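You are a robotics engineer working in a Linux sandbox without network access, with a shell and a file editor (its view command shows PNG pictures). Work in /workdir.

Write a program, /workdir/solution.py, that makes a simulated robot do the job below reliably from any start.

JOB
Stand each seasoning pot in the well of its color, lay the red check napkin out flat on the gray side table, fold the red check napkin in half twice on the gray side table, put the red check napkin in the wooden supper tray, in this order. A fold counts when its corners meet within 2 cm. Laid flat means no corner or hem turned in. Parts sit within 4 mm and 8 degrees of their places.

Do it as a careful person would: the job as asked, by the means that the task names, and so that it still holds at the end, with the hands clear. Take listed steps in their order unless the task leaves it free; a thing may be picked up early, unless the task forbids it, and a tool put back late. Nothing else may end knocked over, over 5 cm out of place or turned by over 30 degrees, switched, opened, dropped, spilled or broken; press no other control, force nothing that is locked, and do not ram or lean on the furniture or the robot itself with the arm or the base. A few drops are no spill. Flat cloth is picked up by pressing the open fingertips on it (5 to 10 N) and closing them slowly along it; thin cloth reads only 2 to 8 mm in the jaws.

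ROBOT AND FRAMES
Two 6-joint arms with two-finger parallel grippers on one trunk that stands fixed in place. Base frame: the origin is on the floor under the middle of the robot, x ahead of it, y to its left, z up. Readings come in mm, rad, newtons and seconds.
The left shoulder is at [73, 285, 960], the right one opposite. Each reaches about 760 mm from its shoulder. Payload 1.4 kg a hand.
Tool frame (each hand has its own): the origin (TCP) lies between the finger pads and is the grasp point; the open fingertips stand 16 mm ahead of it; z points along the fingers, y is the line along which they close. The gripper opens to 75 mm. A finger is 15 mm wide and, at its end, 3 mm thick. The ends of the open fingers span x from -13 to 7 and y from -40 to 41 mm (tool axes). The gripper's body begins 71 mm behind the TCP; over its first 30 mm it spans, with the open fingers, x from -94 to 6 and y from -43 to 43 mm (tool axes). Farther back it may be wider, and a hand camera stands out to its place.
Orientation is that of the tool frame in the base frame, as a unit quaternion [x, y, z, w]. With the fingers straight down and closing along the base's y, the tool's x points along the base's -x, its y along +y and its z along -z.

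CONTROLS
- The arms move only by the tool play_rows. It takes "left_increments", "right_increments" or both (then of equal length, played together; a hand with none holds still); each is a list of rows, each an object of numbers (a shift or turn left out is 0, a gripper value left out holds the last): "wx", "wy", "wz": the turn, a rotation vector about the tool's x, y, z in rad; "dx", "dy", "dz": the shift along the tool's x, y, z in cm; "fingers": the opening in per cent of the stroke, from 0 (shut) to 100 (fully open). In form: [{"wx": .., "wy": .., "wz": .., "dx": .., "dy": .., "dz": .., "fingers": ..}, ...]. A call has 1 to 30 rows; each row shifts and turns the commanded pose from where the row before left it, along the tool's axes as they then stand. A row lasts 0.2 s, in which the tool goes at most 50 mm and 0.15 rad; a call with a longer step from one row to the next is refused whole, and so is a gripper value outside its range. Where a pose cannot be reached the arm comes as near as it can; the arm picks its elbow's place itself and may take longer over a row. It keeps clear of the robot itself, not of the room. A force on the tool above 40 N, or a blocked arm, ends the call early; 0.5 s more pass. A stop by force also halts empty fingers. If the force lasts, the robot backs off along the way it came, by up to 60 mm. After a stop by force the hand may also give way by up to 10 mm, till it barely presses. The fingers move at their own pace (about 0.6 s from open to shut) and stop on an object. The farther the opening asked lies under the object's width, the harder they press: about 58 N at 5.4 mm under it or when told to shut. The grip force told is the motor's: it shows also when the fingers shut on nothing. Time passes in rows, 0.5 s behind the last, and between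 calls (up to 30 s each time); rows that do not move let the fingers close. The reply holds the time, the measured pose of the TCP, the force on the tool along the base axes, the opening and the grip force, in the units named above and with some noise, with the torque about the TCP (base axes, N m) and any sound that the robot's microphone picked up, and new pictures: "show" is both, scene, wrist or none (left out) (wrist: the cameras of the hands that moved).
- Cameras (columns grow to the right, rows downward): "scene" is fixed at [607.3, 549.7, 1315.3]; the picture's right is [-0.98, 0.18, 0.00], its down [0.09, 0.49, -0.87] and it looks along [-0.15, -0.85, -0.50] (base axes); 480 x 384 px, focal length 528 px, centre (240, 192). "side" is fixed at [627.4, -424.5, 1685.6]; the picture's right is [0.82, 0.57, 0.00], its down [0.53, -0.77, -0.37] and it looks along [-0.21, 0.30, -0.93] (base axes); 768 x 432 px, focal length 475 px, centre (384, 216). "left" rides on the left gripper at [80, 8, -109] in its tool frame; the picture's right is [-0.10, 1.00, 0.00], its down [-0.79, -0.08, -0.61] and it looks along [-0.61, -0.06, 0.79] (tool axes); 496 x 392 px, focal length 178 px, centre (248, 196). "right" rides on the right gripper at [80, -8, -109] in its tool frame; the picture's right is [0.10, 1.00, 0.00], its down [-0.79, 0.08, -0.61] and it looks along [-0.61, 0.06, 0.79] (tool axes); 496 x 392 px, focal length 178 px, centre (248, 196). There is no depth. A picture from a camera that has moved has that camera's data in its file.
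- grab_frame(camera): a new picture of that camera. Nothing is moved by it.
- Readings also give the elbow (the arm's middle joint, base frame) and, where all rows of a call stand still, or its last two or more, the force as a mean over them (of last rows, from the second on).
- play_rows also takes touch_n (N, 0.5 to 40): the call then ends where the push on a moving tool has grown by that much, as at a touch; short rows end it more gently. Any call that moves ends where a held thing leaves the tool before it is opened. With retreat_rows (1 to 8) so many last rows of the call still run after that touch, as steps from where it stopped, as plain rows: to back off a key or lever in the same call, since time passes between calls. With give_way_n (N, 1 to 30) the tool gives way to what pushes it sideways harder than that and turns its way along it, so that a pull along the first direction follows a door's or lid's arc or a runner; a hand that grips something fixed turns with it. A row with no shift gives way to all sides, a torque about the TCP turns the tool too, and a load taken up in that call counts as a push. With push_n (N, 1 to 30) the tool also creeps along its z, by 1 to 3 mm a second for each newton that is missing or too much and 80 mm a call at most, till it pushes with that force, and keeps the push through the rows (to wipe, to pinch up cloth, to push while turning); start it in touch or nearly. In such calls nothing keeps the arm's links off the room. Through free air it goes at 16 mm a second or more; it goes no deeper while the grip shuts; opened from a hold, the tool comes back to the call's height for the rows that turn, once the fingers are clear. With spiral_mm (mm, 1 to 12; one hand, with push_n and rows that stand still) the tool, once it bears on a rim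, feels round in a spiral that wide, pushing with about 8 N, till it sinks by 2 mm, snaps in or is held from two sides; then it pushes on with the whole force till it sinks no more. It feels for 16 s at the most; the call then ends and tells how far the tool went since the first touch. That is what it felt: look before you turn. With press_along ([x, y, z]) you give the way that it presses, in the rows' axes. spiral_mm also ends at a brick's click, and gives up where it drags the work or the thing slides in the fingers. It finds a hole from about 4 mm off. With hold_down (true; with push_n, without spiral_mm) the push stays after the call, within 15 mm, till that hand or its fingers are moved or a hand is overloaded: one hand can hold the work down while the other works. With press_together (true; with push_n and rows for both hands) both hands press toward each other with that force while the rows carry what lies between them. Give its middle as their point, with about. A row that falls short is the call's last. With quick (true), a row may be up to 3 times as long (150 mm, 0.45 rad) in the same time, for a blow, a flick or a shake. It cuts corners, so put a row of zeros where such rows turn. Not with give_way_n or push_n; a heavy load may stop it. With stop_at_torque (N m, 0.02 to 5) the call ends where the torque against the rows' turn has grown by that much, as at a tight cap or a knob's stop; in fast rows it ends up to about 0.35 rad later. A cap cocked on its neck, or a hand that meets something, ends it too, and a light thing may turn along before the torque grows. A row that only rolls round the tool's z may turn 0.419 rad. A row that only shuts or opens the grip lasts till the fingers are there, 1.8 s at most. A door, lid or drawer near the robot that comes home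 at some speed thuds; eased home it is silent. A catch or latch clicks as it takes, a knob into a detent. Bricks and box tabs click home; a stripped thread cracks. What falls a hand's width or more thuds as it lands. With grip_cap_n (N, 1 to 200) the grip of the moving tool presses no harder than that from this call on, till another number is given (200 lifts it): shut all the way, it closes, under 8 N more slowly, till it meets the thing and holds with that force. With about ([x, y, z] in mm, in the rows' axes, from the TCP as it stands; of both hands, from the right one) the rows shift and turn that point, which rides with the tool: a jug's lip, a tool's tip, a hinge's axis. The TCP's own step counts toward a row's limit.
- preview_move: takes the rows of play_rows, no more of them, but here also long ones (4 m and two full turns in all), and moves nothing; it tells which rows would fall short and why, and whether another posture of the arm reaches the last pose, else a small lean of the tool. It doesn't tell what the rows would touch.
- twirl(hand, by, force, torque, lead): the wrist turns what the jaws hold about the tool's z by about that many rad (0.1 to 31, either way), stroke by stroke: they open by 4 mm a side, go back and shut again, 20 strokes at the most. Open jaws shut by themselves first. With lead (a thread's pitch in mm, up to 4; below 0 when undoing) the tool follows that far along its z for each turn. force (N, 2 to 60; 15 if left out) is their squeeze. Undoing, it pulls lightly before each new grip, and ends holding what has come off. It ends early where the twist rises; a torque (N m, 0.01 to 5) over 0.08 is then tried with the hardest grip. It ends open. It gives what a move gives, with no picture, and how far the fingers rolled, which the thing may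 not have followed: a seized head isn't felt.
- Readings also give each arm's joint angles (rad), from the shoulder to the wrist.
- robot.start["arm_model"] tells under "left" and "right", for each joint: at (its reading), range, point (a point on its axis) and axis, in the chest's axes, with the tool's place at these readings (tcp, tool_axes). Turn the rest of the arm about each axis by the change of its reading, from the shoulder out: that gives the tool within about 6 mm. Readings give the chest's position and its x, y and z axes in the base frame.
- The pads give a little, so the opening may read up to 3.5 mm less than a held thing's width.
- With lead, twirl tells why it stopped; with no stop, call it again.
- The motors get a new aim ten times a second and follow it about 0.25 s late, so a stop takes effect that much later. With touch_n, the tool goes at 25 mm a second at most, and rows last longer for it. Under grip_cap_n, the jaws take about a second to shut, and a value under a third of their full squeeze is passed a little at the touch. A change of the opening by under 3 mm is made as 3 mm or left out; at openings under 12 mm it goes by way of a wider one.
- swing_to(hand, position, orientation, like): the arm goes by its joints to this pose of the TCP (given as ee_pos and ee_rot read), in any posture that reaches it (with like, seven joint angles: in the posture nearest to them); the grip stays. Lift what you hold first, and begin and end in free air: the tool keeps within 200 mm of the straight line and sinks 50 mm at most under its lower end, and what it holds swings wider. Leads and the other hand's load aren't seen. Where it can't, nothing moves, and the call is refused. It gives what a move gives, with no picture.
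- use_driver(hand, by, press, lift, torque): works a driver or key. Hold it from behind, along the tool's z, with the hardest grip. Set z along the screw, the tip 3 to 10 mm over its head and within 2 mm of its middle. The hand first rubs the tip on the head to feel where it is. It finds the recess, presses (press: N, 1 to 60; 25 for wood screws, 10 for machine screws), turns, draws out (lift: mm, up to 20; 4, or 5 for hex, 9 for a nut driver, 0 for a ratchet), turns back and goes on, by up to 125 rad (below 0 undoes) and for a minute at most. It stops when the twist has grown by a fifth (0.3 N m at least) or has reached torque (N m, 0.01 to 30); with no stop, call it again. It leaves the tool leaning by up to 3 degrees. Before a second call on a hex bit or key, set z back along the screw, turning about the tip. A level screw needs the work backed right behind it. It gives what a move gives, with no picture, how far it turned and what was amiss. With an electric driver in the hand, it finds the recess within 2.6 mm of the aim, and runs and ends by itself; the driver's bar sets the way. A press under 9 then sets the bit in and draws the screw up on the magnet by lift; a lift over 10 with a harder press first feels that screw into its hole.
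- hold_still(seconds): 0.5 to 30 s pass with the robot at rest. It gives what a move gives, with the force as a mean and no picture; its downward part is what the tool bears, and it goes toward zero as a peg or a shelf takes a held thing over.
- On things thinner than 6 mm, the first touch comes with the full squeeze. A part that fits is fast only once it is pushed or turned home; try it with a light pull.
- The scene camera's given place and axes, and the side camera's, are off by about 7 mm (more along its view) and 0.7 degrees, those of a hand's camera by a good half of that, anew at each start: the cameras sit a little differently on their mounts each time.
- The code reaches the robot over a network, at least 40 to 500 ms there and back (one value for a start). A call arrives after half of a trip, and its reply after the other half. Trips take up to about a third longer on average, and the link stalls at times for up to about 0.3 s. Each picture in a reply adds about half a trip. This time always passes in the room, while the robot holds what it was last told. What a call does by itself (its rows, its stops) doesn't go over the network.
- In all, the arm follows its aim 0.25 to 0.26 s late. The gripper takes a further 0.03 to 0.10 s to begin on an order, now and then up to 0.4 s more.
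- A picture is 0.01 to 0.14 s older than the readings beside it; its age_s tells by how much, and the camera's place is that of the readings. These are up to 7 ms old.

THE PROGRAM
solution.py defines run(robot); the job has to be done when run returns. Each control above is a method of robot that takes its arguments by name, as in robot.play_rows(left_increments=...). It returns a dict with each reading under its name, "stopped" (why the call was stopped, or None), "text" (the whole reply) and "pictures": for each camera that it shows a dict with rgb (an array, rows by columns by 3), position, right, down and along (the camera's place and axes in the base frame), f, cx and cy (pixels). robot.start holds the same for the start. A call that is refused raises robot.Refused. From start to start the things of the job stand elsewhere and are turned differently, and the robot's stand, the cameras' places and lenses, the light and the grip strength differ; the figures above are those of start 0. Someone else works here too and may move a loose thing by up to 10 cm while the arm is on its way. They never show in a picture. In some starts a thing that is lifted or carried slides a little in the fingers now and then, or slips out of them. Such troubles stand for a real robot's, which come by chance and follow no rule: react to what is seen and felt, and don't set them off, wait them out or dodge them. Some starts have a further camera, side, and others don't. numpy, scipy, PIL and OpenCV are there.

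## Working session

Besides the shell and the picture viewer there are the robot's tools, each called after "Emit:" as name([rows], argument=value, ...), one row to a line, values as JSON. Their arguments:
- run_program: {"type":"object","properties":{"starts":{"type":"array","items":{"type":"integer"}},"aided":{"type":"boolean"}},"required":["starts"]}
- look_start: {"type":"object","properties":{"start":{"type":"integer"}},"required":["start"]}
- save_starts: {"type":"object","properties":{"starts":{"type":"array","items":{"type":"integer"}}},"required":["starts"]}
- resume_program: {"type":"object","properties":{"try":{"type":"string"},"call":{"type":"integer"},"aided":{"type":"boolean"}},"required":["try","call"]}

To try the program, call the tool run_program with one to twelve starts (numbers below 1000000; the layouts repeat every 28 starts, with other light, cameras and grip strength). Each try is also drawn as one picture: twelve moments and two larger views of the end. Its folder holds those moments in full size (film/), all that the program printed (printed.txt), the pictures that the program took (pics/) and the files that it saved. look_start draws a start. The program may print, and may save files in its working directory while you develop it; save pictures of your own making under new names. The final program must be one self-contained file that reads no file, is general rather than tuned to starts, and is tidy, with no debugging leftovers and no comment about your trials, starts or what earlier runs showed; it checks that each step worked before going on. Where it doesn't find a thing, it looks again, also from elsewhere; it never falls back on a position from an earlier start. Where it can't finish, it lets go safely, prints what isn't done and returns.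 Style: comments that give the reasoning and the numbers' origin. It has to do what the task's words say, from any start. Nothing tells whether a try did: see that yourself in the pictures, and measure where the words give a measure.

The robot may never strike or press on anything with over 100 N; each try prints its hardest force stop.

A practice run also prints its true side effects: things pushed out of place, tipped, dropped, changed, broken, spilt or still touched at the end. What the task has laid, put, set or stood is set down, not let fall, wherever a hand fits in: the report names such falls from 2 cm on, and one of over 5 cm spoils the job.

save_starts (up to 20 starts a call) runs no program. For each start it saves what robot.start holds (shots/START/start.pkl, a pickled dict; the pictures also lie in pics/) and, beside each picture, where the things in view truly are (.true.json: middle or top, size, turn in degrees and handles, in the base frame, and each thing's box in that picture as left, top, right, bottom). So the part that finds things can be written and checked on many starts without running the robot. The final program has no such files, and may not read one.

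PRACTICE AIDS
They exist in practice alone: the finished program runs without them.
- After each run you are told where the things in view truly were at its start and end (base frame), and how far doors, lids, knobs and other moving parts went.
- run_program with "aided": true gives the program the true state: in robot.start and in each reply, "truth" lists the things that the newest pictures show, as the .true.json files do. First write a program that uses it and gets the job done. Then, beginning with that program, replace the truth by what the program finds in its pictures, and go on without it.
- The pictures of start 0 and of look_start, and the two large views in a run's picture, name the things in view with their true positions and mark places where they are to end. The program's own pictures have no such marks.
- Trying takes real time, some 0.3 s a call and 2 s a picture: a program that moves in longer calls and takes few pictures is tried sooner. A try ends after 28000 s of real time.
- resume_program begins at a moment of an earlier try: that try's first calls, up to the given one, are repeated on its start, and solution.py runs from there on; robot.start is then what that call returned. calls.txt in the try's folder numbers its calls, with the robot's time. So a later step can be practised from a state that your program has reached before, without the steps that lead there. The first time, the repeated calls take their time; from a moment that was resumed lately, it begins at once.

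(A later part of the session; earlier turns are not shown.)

View /workdir/v.png

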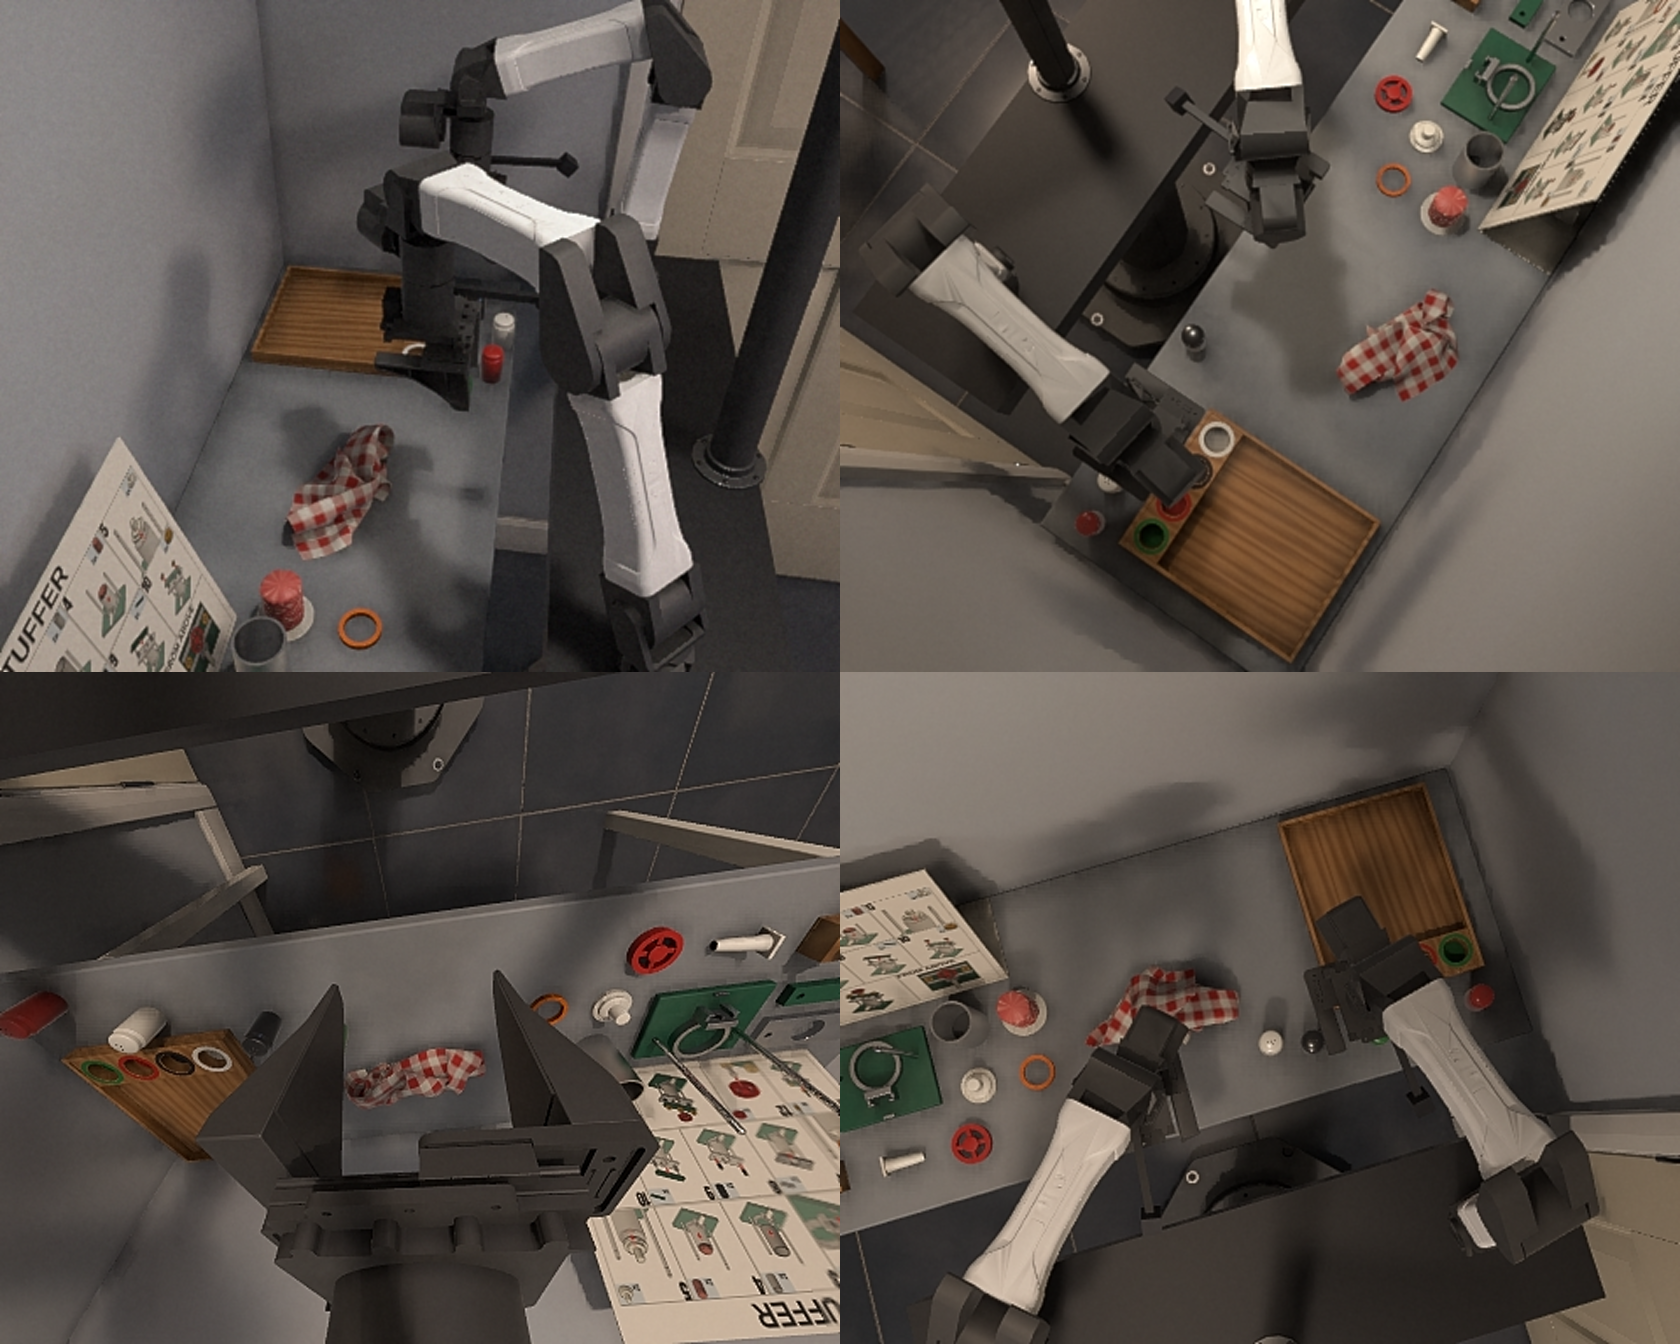

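```bash
cd /workdir; wc -l src/*.py dev/e50.py dev/cloth3.py dev/devtools.py; cat src/10_geometry.py src/20_view.py
```

```text
   195 src/10_geometry.py
   101 src/20_view.py
   232 src/30_calib.py
   245 src/40_rig.py
   167 src/50_potsight.py
   182 src/55_pots.py
   196 src/60_clothsight.py
   300 src/70_clothmoves.py
   127 src/72_scoop.py
   305 src/75_spread.py
   133 src/80_fold.py
    38 dev/e50.py
    45 dev/cloth3.py
    53 dev/devtools.py
  2319 total
import re

import cv2
import numpy as np
from scipy.spatial.transform import Rotation

# ---------------------------------------------------------------- dimensions
# All lengths are in mm. The sizes of the things were measured once, in pictures of them.
TABLE_Z = 740.0
TRAY_HALF = np.array([144.0, 114.0])   # outside; the wells are at the -x end
TRAY_RIM_Z, TRAY_FLOOR_Z, RING_Z = 764.0, 745.0, 762.0
BAY, BAY_HALF = np.array([27.0, 0, TRAY_FLOOR_Z]), np.array([109.0, 106.0])   # the compartment beside the wells
RING_RADIUS = 24.5
WELLS = np.array([[-111.2, (k - 1.5) * 54.33, RING_Z] for k in range(4)])
POT_RADIUS, POT_HEIGHT = 17.0, 57.0
# The tray stands in a corner of the room. In its frame: the wall behind it (x), the wall to its
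# right (y), and the front, right side and top of boxes round other people's things and their leaning
# card on the table's left.
WALLS = (164.0, -170.0)
NEIGHBOURS = ((-250, 513, 750), (-45, 522, 810), (-135, 598, 830), (-135, 690, 905), (50, 535, 1100))

# The arms, from robot.start["arm_model"]; its third joint is fixed and is left out.
SIDE = {"left": 1, "right": -1}
JOINT_MIN = np.array([-2.58, -1.535, 0.45, -1.535, 0.035, -2.059])   # 0.45: elbow nearly straight
JOINT_MAX = np.array([2.58, 2.059, 3.054, 1.535, 3.106, 2.059])
UPPER_ARM, FOREARM, WRIST_LINK = 264.0, np.array([245.0, 0, 60]), 74.0
WRIST_TO_TCP = np.array([-44.0, 0, -166.3])
DOWN = np.diag([-1.0, 1, -1])          # fingers straight down, closing along y
UP = np.array([0.0, 0, 1])
OTHER = {"left": "right", "right": "left"}
TRUNK_X, TRUNK_Z = 150.0, 1030.0       # a hand behind and below these meets the robot's trunk


class Trouble(Exception):
    """A step cannot be done as planned."""


# ------------------------------------------------------------------ geometry
def rot(v):
    return cv2.Rodrigues(np.asarray(v, float))[0]


def rotvec(R):
    return Rotation.from_matrix(R).as_rotvec()


def rot_x(a):
    return rot([a, 0, 0])


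def rot_y(a):
    return rot([0, a, 0])


def rot_z(a):
    return rot([0, 0, a])


def unit(v):
    v = np.asarray(v, float)
    return v / (np.linalg.norm(v, axis=-1, keepdims=True) + 1e-9)


def ramp(x, zero, one):
    return np.clip((x - zero) / (one - zero), 0, 1)


def at(xy, z):
    return np.array([xy[0], xy[1], z], float)


def wrap(degrees):
    return (degrees + 180) % 360 - 180


def towards(degrees):
    return np.array([np.cos(np.radians(degrees)), np.sin(np.radians(degrees)), 0])


def bearing(d):
    return np.degrees(np.arctan2(d[1], d[0]))


def aim(heading, lean=0.0):
    """Tool orientation with a level closing line: the fingers lean from straight down
    towards `heading` (both in degrees), and the camera is on the side they lean away from."""
    return rot_z(np.radians(heading)) @ rot_y(-np.radians(lean)) @ DOWN


def arm_base(hand):
    return np.array([60.0, 300.0 * SIDE[hand], 960.0])


def outward(hand, point):
    return unit(at(point - arm_base(hand), 0))


def forward(hand, q):
    """TCP position and orientation, and the places of shoulder, elbow and the two wrist joints."""
    s = -SIDE[hand]
    R = rot_z(s * q[0])
    joints = [arm_base(hand) + 20 * R[:, 0]]
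    for turn, link in ((q[1], UPPER_ARM * UP), (q[2] - np.pi / 2, FOREARM),
                       (q[3] - np.pi / 2, -WRIST_LINK * UP)):
        R = R @ rot_y(turn)
        joints.append(joints[-1] + R @ link)
    R = R @ rot_x(-s * (q[4] - np.pi / 2)) @ rot_z(-s * q[5])
    return joints[-1] + R @ WRIST_TO_TCP, R @ DOWN, np.array(joints)


def posture(hand, p, R):
    """Joint angles of the elbow-up posture, which are NaN where the arm is too short, and the
    places of the elbow and the two wrist joints. Here and below, poses may be stacked."""
    s = -SIDE[hand]
    M = R @ DOWN
    palm = p - M @ WRIST_TO_TCP
    x, y, z = np.moveaxis(palm - arm_base(hand), -1, 0)
    out = unit(np.stack([x, y, 0 * x], -1))
    along, across = (np.einsum("...i,...ij->j...", axis, M) for axis in (out, np.cross(UP, out)))
    pitch = np.arctan2(along[2], M[..., 2, 2])
    r, z = np.hypot(x, y) - 20 + WRIST_LINK * np.sin(pitch), z + WRIST_LINK * np.cos(pitch)
    a, b, c = UPPER_ARM, np.linalg.norm(FOREARM), np.hypot(r, z)
    shoulder = np.arctan2(r, z) - np.arccos(np.clip((a * a + c * c - b * b) / (2 * a * c), -1, 1))
    elbow = np.arccos(np.clip((c * c - a * a - b * b) / (2 * a * b), -1, 1)) + np.arctan2(FOREARM[2], FOREARM[0])
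    q = np.stack([s * np.arctan2(y, x), shoulder, elbow, pitch - shoulder - elbow + np.pi,
                  np.pi / 2 + s * np.arcsin(np.clip(across[2], -1, 1)), -s * np.arctan2(across[0], across[1])], -1)

    def link(length, angle):
        return length * (np.sin(angle)[..., None] * out + np.cos(angle)[..., None] * UP)

    places = arm_base(hand) + 20 * out + link(UPPER_ARM, shoulder), palm + link(WRIST_LINK, pitch), palm
    return np.where(((50 < c) & (c < a + b))[..., None], q, np.nan), places


def inverse(hand, p, R):
    q = posture(hand, p, R)[0]
    return None if np.isnan(q[0]) else q


HOME_JOINTS = inverse("right", np.array([290.0, -285, 980]), DOWN)


def between(a, b, t):
    """The pose at fraction t of the straight way from pose a to pose b."""
    return a[0] + t * (b[0] - a[0]), a[1] @ rot(t * rotvec(a[1].T @ b[1]))


def finger_hull(sign, opening):
    """Corners of one wedge-shaped finger in the tool frame."""
    half = opening / 2
    return np.array([[7, half, 16], [7, half + 3, 16], [-13, half, 16], [-13, half + 3, 16],
                     [7, half, -65], [7, half + 29, -58], [-94, half, -71],
                     [-94, half + 7, -71]]) * [1, sign, 1]


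HAND_BODY = np.array([[x, y, z] for x, z in ((-94, -68), (8, -68), (0, -130)) for y in (-56, 56)], float)


FINGER_POINTS = 32


def carried(pose, points):
    """Points of the tool frame in the base frame."""
    return pose[0][..., None, :] + points @ np.swapaxes(pose[1], -1, -2)


def hand_points(hand, pose, opening):
    """Points that outline the fingers (the first FINGER_POINTS their ends), the body, the camera and the wrist."""
    hulls = np.array([finger_hull(1, opening), finger_hull(-1, opening)])
    fingers = (hulls[:, :4] + np.linspace(0, 1, 9)[:, None, None, None] * (hulls[:, 4:] - hulls[:, :4])).reshape(-1, 3)
    rail = [[-96, y, -54] for y in (-45, -15, 15, 45)]
    camera = [[x, y + 8 * SIDE[hand], z] for x, z in ((70, -85), (108, -110), (85, -150)) for y in (-25, 0, 25)]
    # A motor stands out from the wrist by 95 mm, away from the shoulder.
    palm = pose[0] - pose[1] @ DOWN @ WRIST_TO_TCP
    out = unit((palm - arm_base(hand)) * [1, 1, 0])
    motor = [palm + x * out + y * np.cross(UP, out) for x, y in ((95, -30), (95, 30), (0, -45), (0, 45))]
    return np.concatenate([carried(pose, np.vstack([fingers, HAND_BODY, rail, camera])), np.stack(motor, -2)], -2)


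def arm_balls(hand, pose):
    """Balls (rows of x, y, z, radius) that enclose the fingers, the hand's body, its camera, the wrist
    and the forearm, with the margin that the robot itself keeps between its arms."""
    elbow, wrist, palm = posture(hand, *pose)[1]
    parts = np.array([[-3, 0, 0, 24], [-22, 0, -32, 44], [-66, 24, -78, 46], [-66, -24, -78, 46], [-20, 24, -85, 46],
                      [-20, -24, -85, 46], [-44, 0, -150, 58], [82, 8 * SIDE[hand], -115, 46]], float)
    motor = palm + 62 * unit((palm - arm_base(hand)) * [1, 1, 0])
    links = np.stack([motor] + [wrist + t * (elbow - wrist) for t in (0, 0.25, 0.5, 0.75, 1)], -2)
    centres = np.concatenate([carried(pose, parts[:, :3]), links], -2)
    return np.concatenate([centres, 0 * centres[..., :1] + np.r_[parts[:, 3], [46] * 6][:, None]], -1)


def gap_between(a, b):
    """The least gap between two sets of balls; leading axes are broadcast."""
    a, b = a[..., :, None, :], b[..., None, :, :]
    return (np.linalg.norm(a[..., :3] - b[..., :3], axis=-1) - a[..., 3] - b[..., 3]).min((-1, -2))


# ------------------------------------------------------------------ pictures
def sample(image, uv):
    """Bilinear look-up at picture points of any shape; zero outside the picture."""
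    flat = np.clip(np.asarray(uv, np.float32).reshape(-1, 2) - 0.5, -1e4, 1e4)
    padded = np.zeros((-(-max(len(flat), 1) // 1000) * 1000, 2), np.float32)
    padded[:len(flat)] = flat
    values = cv2.remap(image, padded.reshape(-1, 1000, 2), None, cv2.INTER_LINEAR)
    return values.reshape((-1,) + image.shape[2:])[:len(flat)].reshape(np.shape(uv)[:-1] + image.shape[2:])


def project(camera, points):
    p, R, f, centre = camera
    d = (np.asarray(points, float) - p) @ R
    return centre + f * d[..., :2] / np.maximum(d[..., 2:], 1e-3)


def chroma(image):
    """log(R/G) and log(G/B): colour that does not depend on how brightly a thing is lit."""
    log = np.log(np.maximum(image, 1))
    return log[..., 0] - log[..., 1], log[..., 1] - log[..., 2]


class View:
    """One picture, white-balanced, with the readings that belong to it."""

    def __init__(self, name, picture, reading):
        self.name = name
        image = picture["rgb"].astype(np.float32) + 4
        u, v = chroma(image)
        # The table and the walls are gray and fill most of every picture.
        gray = (abs(u) < 0.25) & (abs(v) < 0.25) & (image[..., 1] > 55)
        if gray.sum() > 500:
            image *= np.exp([-np.median(u[gray]), 0, np.median(v[gray])]).astype(np.float32)
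        self.image = image
        u, v = chroma(cv2.GaussianBlur(image, (0, 0), 0.7))
        # The tray's wood has u about 0.4 and v about 0.6; red things have v near 0.
        self.wood = (ramp(v, 0.22, 0.36) * ramp(u, 0.08, 0.2) * ramp(u - v, 0.3, 0.12)).astype(np.float32)
        axes = np.array([picture["right"], picture["down"], picture["along"]], float).T
        self.told = (np.array(picture["position"], float), Rotation.from_matrix(axes).as_matrix(),
                     picture["f"], np.array([picture["cx"], picture["cy"]]))
        self.camera = self.told
        self.free = np.ones(image.shape[:2], np.float32)
        if name in SIDE:
            self.joints = np.delete(reading[name + "_joint angles"], 2)
            self.read = read_pose(reading, name)
            self.tool = self.read
            self.opening = reading[name + "_gripper_width"]

    def project(self, points):
        return project(self.camera, points)

    def on_plane(self, uv, z):
        p, R, f, centre = self.camera
        uv = (np.asarray(uv, float) - centre) / f
        ray = np.concatenate([uv, np.ones(uv.shape[:-1] + (1,))], -1) @ R.T
        return p + ray * (z - p[2]) / np.minimum(ray[..., 2:], -1e-3)

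    def hide(self, points, margin=3):
        """Mark the outline of a convex body as not to be looked at."""
        p, R = self.camera[:2]
        if np.all((points - p) @ R[:, 2] > 5):
            hull = cv2.convexHull(np.clip(self.project(points), -5e3, 5e3).astype(np.int32))
            cv2.fillConvexPoly(self.free, hull, 0)
            cv2.polylines(self.free, [hull], True, 0, 2 * margin)

    def hide_hand(self, tool, opening, margin=3):
        p, R = tool
        for part in (finger_hull(1, opening), finger_hull(-1, opening), HAND_BODY):
            self.hide(p + part @ R.T, margin)

    def normals(self, points, tangents, inward):
        """Where edge points show, and the edges' normals in the picture, on the side of `inward`."""
        uv = self.project(points)
        t = unit(self.project(points + tangents) - uv)
        n = np.c_[-t[:, 1], t[:, 0]]
        return uv, n * np.sign(((self.project(points + inward) - uv) * n).sum(1))[:, None]

    def edges(self, inside, uv, n, reach):
        """Search along normals for the step from a region (`inside`, 0 to 1, behind the normal)
        to anything else. Returns the sub-pixel places and which were found."""
        s = np.arange(-reach - 2, reach + 2.01, 0.5)
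        line = uv[:, None] + s[None, :, None] * n[:, None]
        colour, region, free = sample(self.image, line), sample(inside, line), sample(self.free, line) > 0.99
        i = np.arange(4, len(s) - 4)
        step = np.linalg.norm(colour[:, i + 1] - colour[:, i - 1], axis=2) / (colour[:, i].mean(2) + 20)
        score = (step * np.maximum(region[:, i - 4], region[:, i - 3])
                 * (1 - np.minimum(region[:, i + 4], region[:, i + 3]))
                 * free[:, i - 4] * free[:, i + 4] * np.exp(-0.5 * (s[i] / reach) ** 2))
        k = i[score.argmax(1)]
        # The edge lies where the colour has gone half of the way from one side to the other.
        piece = colour[np.arange(len(uv))[:, None], k[:, None] + np.arange(-3, 4)]
        change = piece[:, -1] - piece[:, 0]
        gone = ((piece - piece[:, :1]) * change[:, None]).sum(2) / ((change ** 2).sum(1)[:, None] + 1e-6)
        offset = s[k] + 1.25 - 0.5 * np.clip(gone[:, 1:-1], 0, 1).sum(1)
        return uv + offset[:, None] * n, score.max(1) > 0.04


def read_pose(reading, hand):
    return np.array(reading[hand + "_ee_pos"], float), Rotation.from_quat(reading[hand + "_ee_rot"]).as_matrix()
```

```bash
cd /workdir; cat src/40_rig.py
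```

```text
# -------------------------------------------------------------------- motion
def increments(poses):
    """The rows that lead from each of these poses to the next."""
    steps = [np.r_[R0.T @ (p1 - p0) / 10, rotvec(R0.T @ R1)] for (p0, R0), (p1, R1) in zip(poses, poses[1:])]
    return [dict(zip(("dx", "dy", "dz", "wx", "wy", "wz"), step.tolist())) for step in steps]


class Rig:
    """Both arms, commanded by true poses: (position, rotation) pairs in the base frame."""

    def __init__(self, robot):
        self.robot, self.reading = robot, robot.start
        self.command = {hand: read_pose(self.reading, hand) for hand in SIDE}
        self.touched = {}   # hand: its height when a stop or a push last shifted its command
        self.fixed = [name for name in robot.start["pictures"] if name not in SIDE]
        self.cal = Calibration(np.zeros(3), self.fixed + list(SIDE))
        self.room = None   # the tray's frame at the start, which tells where the walls are
        self.pots = {}   # colour: middle of the cap, for the pots that stand somewhere
        self.dice = np.random.default_rng(0)
        self.handled = None   # the colour of the pot that the fingers are meant to touch

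    def joints(self, hand):
        return np.delete(self.reading[hand + "_joint angles"], 2)

    def tool(self, hand):
        """Where the hand is."""
        return self.cal.true_tool(hand, self.joints(hand), read_pose(self.reading, hand))

    def goal(self, hand):
        """Where the hand was last told to be."""
        q = inverse(hand, *self.command[hand])
        return self.cal.true_tool(hand, self.joints(hand) if q is None else q, self.command[hand])

    def opening(self, hand):
        return self.reading[hand + "_gripper_width"]

    def clearance(self, hand, pose, opening=75.0, ignore=None, trunk=True):
        """The least gap between the hand and the trunk or the room, pots included and the table's top left out."""
        points = hand_points(hand, pose, opening)
        x, y, z = np.moveaxis(points, -1, 0)
        u, v, _ = np.moveaxis(within(self.room, points), -1, 0)
        gaps = [WALLS[0] - u, v - WALLS[1]] + trunk * [np.maximum(x - TRUNK_X, z - TRUNK_Z)]
        gaps += [np.max([front - u, right - v, z - top], 0) for front, right, top in NEIGHBOURS]
        gaps += [np.maximum(np.hypot(x - cap[0], y - cap[1]) - POT_RADIUS, z - cap[2] - CAP_RISE)
                 for colour, cap in self.pots.items() if colour != ignore]
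        return np.min(gaps, (0, -1))

    def slack(self, hand, pose):
        """How far (rad) the arm stays from its joints' limits in this pose; below 0 out of reach."""
        q = self.cal.read_joints(hand, pose)
        return -1.0 if q is None else min((q - JOINT_MIN).min(), (JOINT_MAX - q).min())

    def play(self, rows, **options):
        """Play rows for one or both hands; returns why they stopped early, or None."""
        self.reading = self.robot.play_rows(**{hand + "_increments": r for hand, r in rows.items()}, **options)
        lost = self.reading["stopped"] or "push_n" in options or "out of reach" in self.reading["text"]
        for hand in rows:
            p, R = self.command[hand]
            for row in rows[hand]:
                p = p + R @ [10 * row.get(k, 0) for k in ("dx", "dy", "dz")]
                R = R @ rot([row.get(k, 0) for k in ("wx", "wy", "wz")])
            self.command[hand] = p, R
            # A stop or a push shifts the command by an unknown amount. The reading stands in
            # for it, and does so well once the hand has come free of what it touched.
            height = self.tool(hand)[0][2]
            if lost or height > self.touched.get(hand, np.inf) + 8:
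                self.command[hand] = read_pose(self.reading, hand)
                self.touched[hand] = height if lost else np.inf
        return self.reading["stopped"]

    def told(self, hand, pose):
        """What to ask for so that the hand truly gets this pose."""
        q = self.cal.read_joints(hand, pose)
        if q is None:
            raise Trouble(f"the {hand} hand does not reach {pose[0].round()}")
        return forward(hand, q)[:2]

    def allows(self, paths):
        """Whether the robot itself finds that its arms get through these poses and past each other."""
        try:
            text = self.robot.preview_move(**{
                hand + "_increments": increments([self.command[hand]] + [self.told(hand, pose) for pose in poses])
                for hand, poses in paths.items()})["text"]
        except (Trouble, self.robot.Refused) as e:
            LOG('   PREVIEW refused', e)
            return False
        if 'every row' not in text: LOG('   PREVIEW', text[:200])
        return "other arm" not in text and all(float(mm) < 20 for mm in re.findall(r"short by ([\d.]+)", text))

    def move(self, paths, step=40.0, opening=None, **options):
        """Go along straight lines through lists of poses, one list for each hand that moves,
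        by `step` mm a row at the most. Returns why the move stopped early, or None."""
        paths = {hand: [self.goal(hand)] + poses for hand, poses in paths.items()}
        counts = np.max([[1 + int(max(np.linalg.norm(p1 - p0) / step, np.linalg.norm(rotvec(R0.T @ R1)) / min(0.13, step / 120)))
                          for (p0, R0), (p1, R1) in zip(poses, poses[1:])] for poses in paths.values()], 0)
        rows = {}
        for hand, poses in paths.items():
            fine = [between(a, b, (i + 1) / count) for a, b, count in zip(poses, poses[1:], counts) for i in range(count)]
            # The robot keeps clear of itself, but it does not know the room.
            stack = tuple(np.array(part) for part in zip(poses[0], *fine))
            gaps = self.clearance(hand, stack, self.opening(hand) if opening is None else opening, self.handled, trunk=False)
            if gaps.min() < min(0, gaps[0]) - 3:
                raise Trouble(f"the {hand} hand has no way to {poses[-1][0].round()}")
            rows[hand] = increments([self.command[hand]] + [self.told(hand, pose) for pose in fine])
            if opening is not None:
                rows[hand][0]["fingers"] = opening / 0.75
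        for first in range(0, counts.sum(), 30):
            if self.play({hand: r[first:first + 30] for hand, r in rows.items()}, **options):
                return self.reading["stopped"]
        return None

    def go(self, paths, **options):
        """A move through free air, where nothing should stop it."""
        stopped = self.move(paths, **options)
        if stopped:
            raise Trouble(stopped)

    def grip(self, openings, **options):
        self.play({hand: [{"fingers": mm / 0.75}] for hand, mm in openings.items()}, **options)

    def look(self, name):
        """A new picture, placed by the calibration, with the hands masked out."""
        view = View(name, self.robot.grab_frame(camera=name)["pictures"][name], self.reading)
        self.cal.pose_view(view)
        if name in SIDE:
            view.hide_hand(view.tool, view.opening)
        return view

    def travel(self, hand, pose, opening=None, step=40.0):
        """Go from one pose above all things to another, by the roomiest of a few ways."""
        start = self.goal(hand)
        floor = min(start[0][2], pose[0][2])
        hub = np.array([330.0, 240 * SIDE[hand], max(floor, 930)])
        out, back = [(p - 110 * outward(hand, p) + 20 * UP, R) for p, R in (start, pose)]
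        ways = [[pose], [(pose[0], start[1]), pose], [(start[0], pose[1]), pose], [back, pose], [out, pose],
                [out, back, pose], [(hub, start[1]), (hub, pose[1]), pose]]
        q0, q1 = inverse(hand, *start), inverse(hand, *pose)
        if q0 is not None and q1 is not None:
            arc = [forward(hand, q)[:2] for q in np.linspace(q0, q1, int(abs(q1 - q0).max() / 0.25) + 2)[1:-1]]
            ways.append([(at(p, max(p[2], floor)), R) for p, R in arc] + [pose])
        other = arm_balls(OTHER[hand], self.goal(OTHER[hand]))

        def gap(pose):
            return min(self.clearance(hand, pose, self.opening(hand)), gap_between(arm_balls(hand, pose), other) + 10)

        enough = min(20, gap(start) - 2, gap(pose) - 2)

        def room(way):
            poses = [between(a, b, t) for a, b in zip([start] + way, way) for t in np.linspace(0, 1, 4 + 16 // len(way))[1:]]
            if min(self.slack(hand, pose) for pose in poses) < 0:
                return -np.inf
            return min([enough] + [gap(pose) for pose in poses])

        rooms = [room(way) for way in ways]
        while max(rooms) < min(enough, 4) and len(ways) < 80:
            p, R = between(start, pose, self.dice.uniform(0, 0.6))
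            p = p + self.dice.normal(0, 70, 3)
            ways.append([(at(p, max(p[2], floor)), R @ rot(self.dice.normal(0, 0.25, 3))), pose])
            rooms.append(room(ways[-1]))
        for k in np.argsort(-np.array(rooms), kind="stable"):
            # A way with ample room needs no second opinion.
            if rooms[k] >= 20 or self.allows({hand: ways[k]}):
                return self.go({hand: ways[k]}, opening=opening, step=step)
        raise Trouble(f"the {hand} hand has no way to {pose[0].round()}")

    def settle(self, hand, pose, tolerance=0.8):
        """The soft joints come to rest a little off their command; move it until they don't."""
        for _ in range(3):
            miss = pose[0] - self.tool(hand)[0]
            if np.linalg.norm(miss) > tolerance:
                self.go({hand: [(self.goal(hand)[0] + miss, pose[1])]}, step=10)

    def rise(self, hands, mm, **options):
        self.go({hand: [(self.goal(hand)[0] + mm * UP, self.goal(hand)[1])] for hand in hands}, **options)

    def press(self, hand, rows, newtons, **options):
        """Press straight down, however the hand leans."""
        return self.play({hand: rows}, push_n=newtons, press_along=(-self.tool(hand)[1][2]).tolist(), **options)

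    def park(self, hand):
        """High up in front of its own shoulder, out of the other hand's way."""
        self.travel(hand, (np.array([215.0, 320 * SIDE[hand], 1000]), aim(0, 5)))

    def park_both(self):
        """The hand that is nearer to the trunk may be in the other one's way."""
        first, second = sorted(SIDE, key=lambda hand: self.tool(hand)[0][0])
        try:
            self.park(first)
        except Trouble:
            first, second = second, first
            self.park(first)
        self.park(second)

    def look_from(self, hand, pose):
        self.travel(hand, pose)
        return self.look(hand)

    def vantage(self, hand, target, height, heading, lean, tilt=0.0):
        """A pose with the TCP at `height` from which the camera sees `target` just above the
        fingertips. It leans further if the arm is too short, and stands further ahead if the trunk
        is in the way. None if there is no such pose."""
        for more, ahead in [(5 * k, 0) for k in range(9)] + [(0, 20 * k) for k in range(1, 8)]:
            R = aim(heading, lean + more) @ rot_x(np.radians(tilt))
            sight = R @ [-0.33, 0, 0.94]
            camera = R @ [80, 0, -109]
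            p = target + sight * (height + camera[2] - target[2]) / sight[2] - camera + [ahead, 0, 0]
            if self.slack(hand, (p, R)) > 0.1 and self.clearance(hand, (p, R)) > 25:
                return p, R
        return None

    def calibrate(self):
        """Find the tray, then look at it with each hand from several sides. Returns the pictures."""
        views = [View(name, picture, self.reading) for name, picture in self.robot.start["pictures"].items()]
        tray = find_tray(views)
        if tray is None:
            raise Trouble("the tray is not to be seen")
        self.cal.state[:3] = tray
        for view in views:
            if view.name in self.fixed:
                self.cal.see_tray(view, rough=True)
        self.room = self.cal.tray.copy()
        self.park("left")
        tours = {"right": [(-110, 0, 960, 0, 10, 0), (-90, 30, 900, -40, 5, 10), (-100, 60, 940, -30, 15, -10),
                           (-140, 20, 880, 15, 0, -8), (-80, 90, 960, 10, 15, 12)],
                 "left": [(-70, 60, 960, -70, 30, 0), (-90, 60, 900, -45, 35, 12), (-60, 80, 920, -90, 30, -15),
                          (-60, 70, 990, -60, 40, 0), (-70, 90, 880, -65, 25, 5)]}
        seen = []
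        for hand, tour in tours.items():
            poses = [self.vantage(hand, place(self.cal.tray, [x, y, 750]), *angles) for x, y, *angles in tour]
            views = [self.look_from(hand, pose) for pose in poses if pose]
            self.cal.see_fingertips(views)
            fits = 0
            for view in views + views[:2]:
                view.free[:] = 1
                self.cal.pose_view(view)
                view.hide_hand(view.tool, view.opening)
                fits += self.cal.see_tray(view, rough=fits < 2)
            if fits < 2:
                raise Trouble(f"the {hand} hand's camera does not find the tray")
            self.park(hand)
            seen += views
        self.room = self.cal.tray.copy()
        return seen
```

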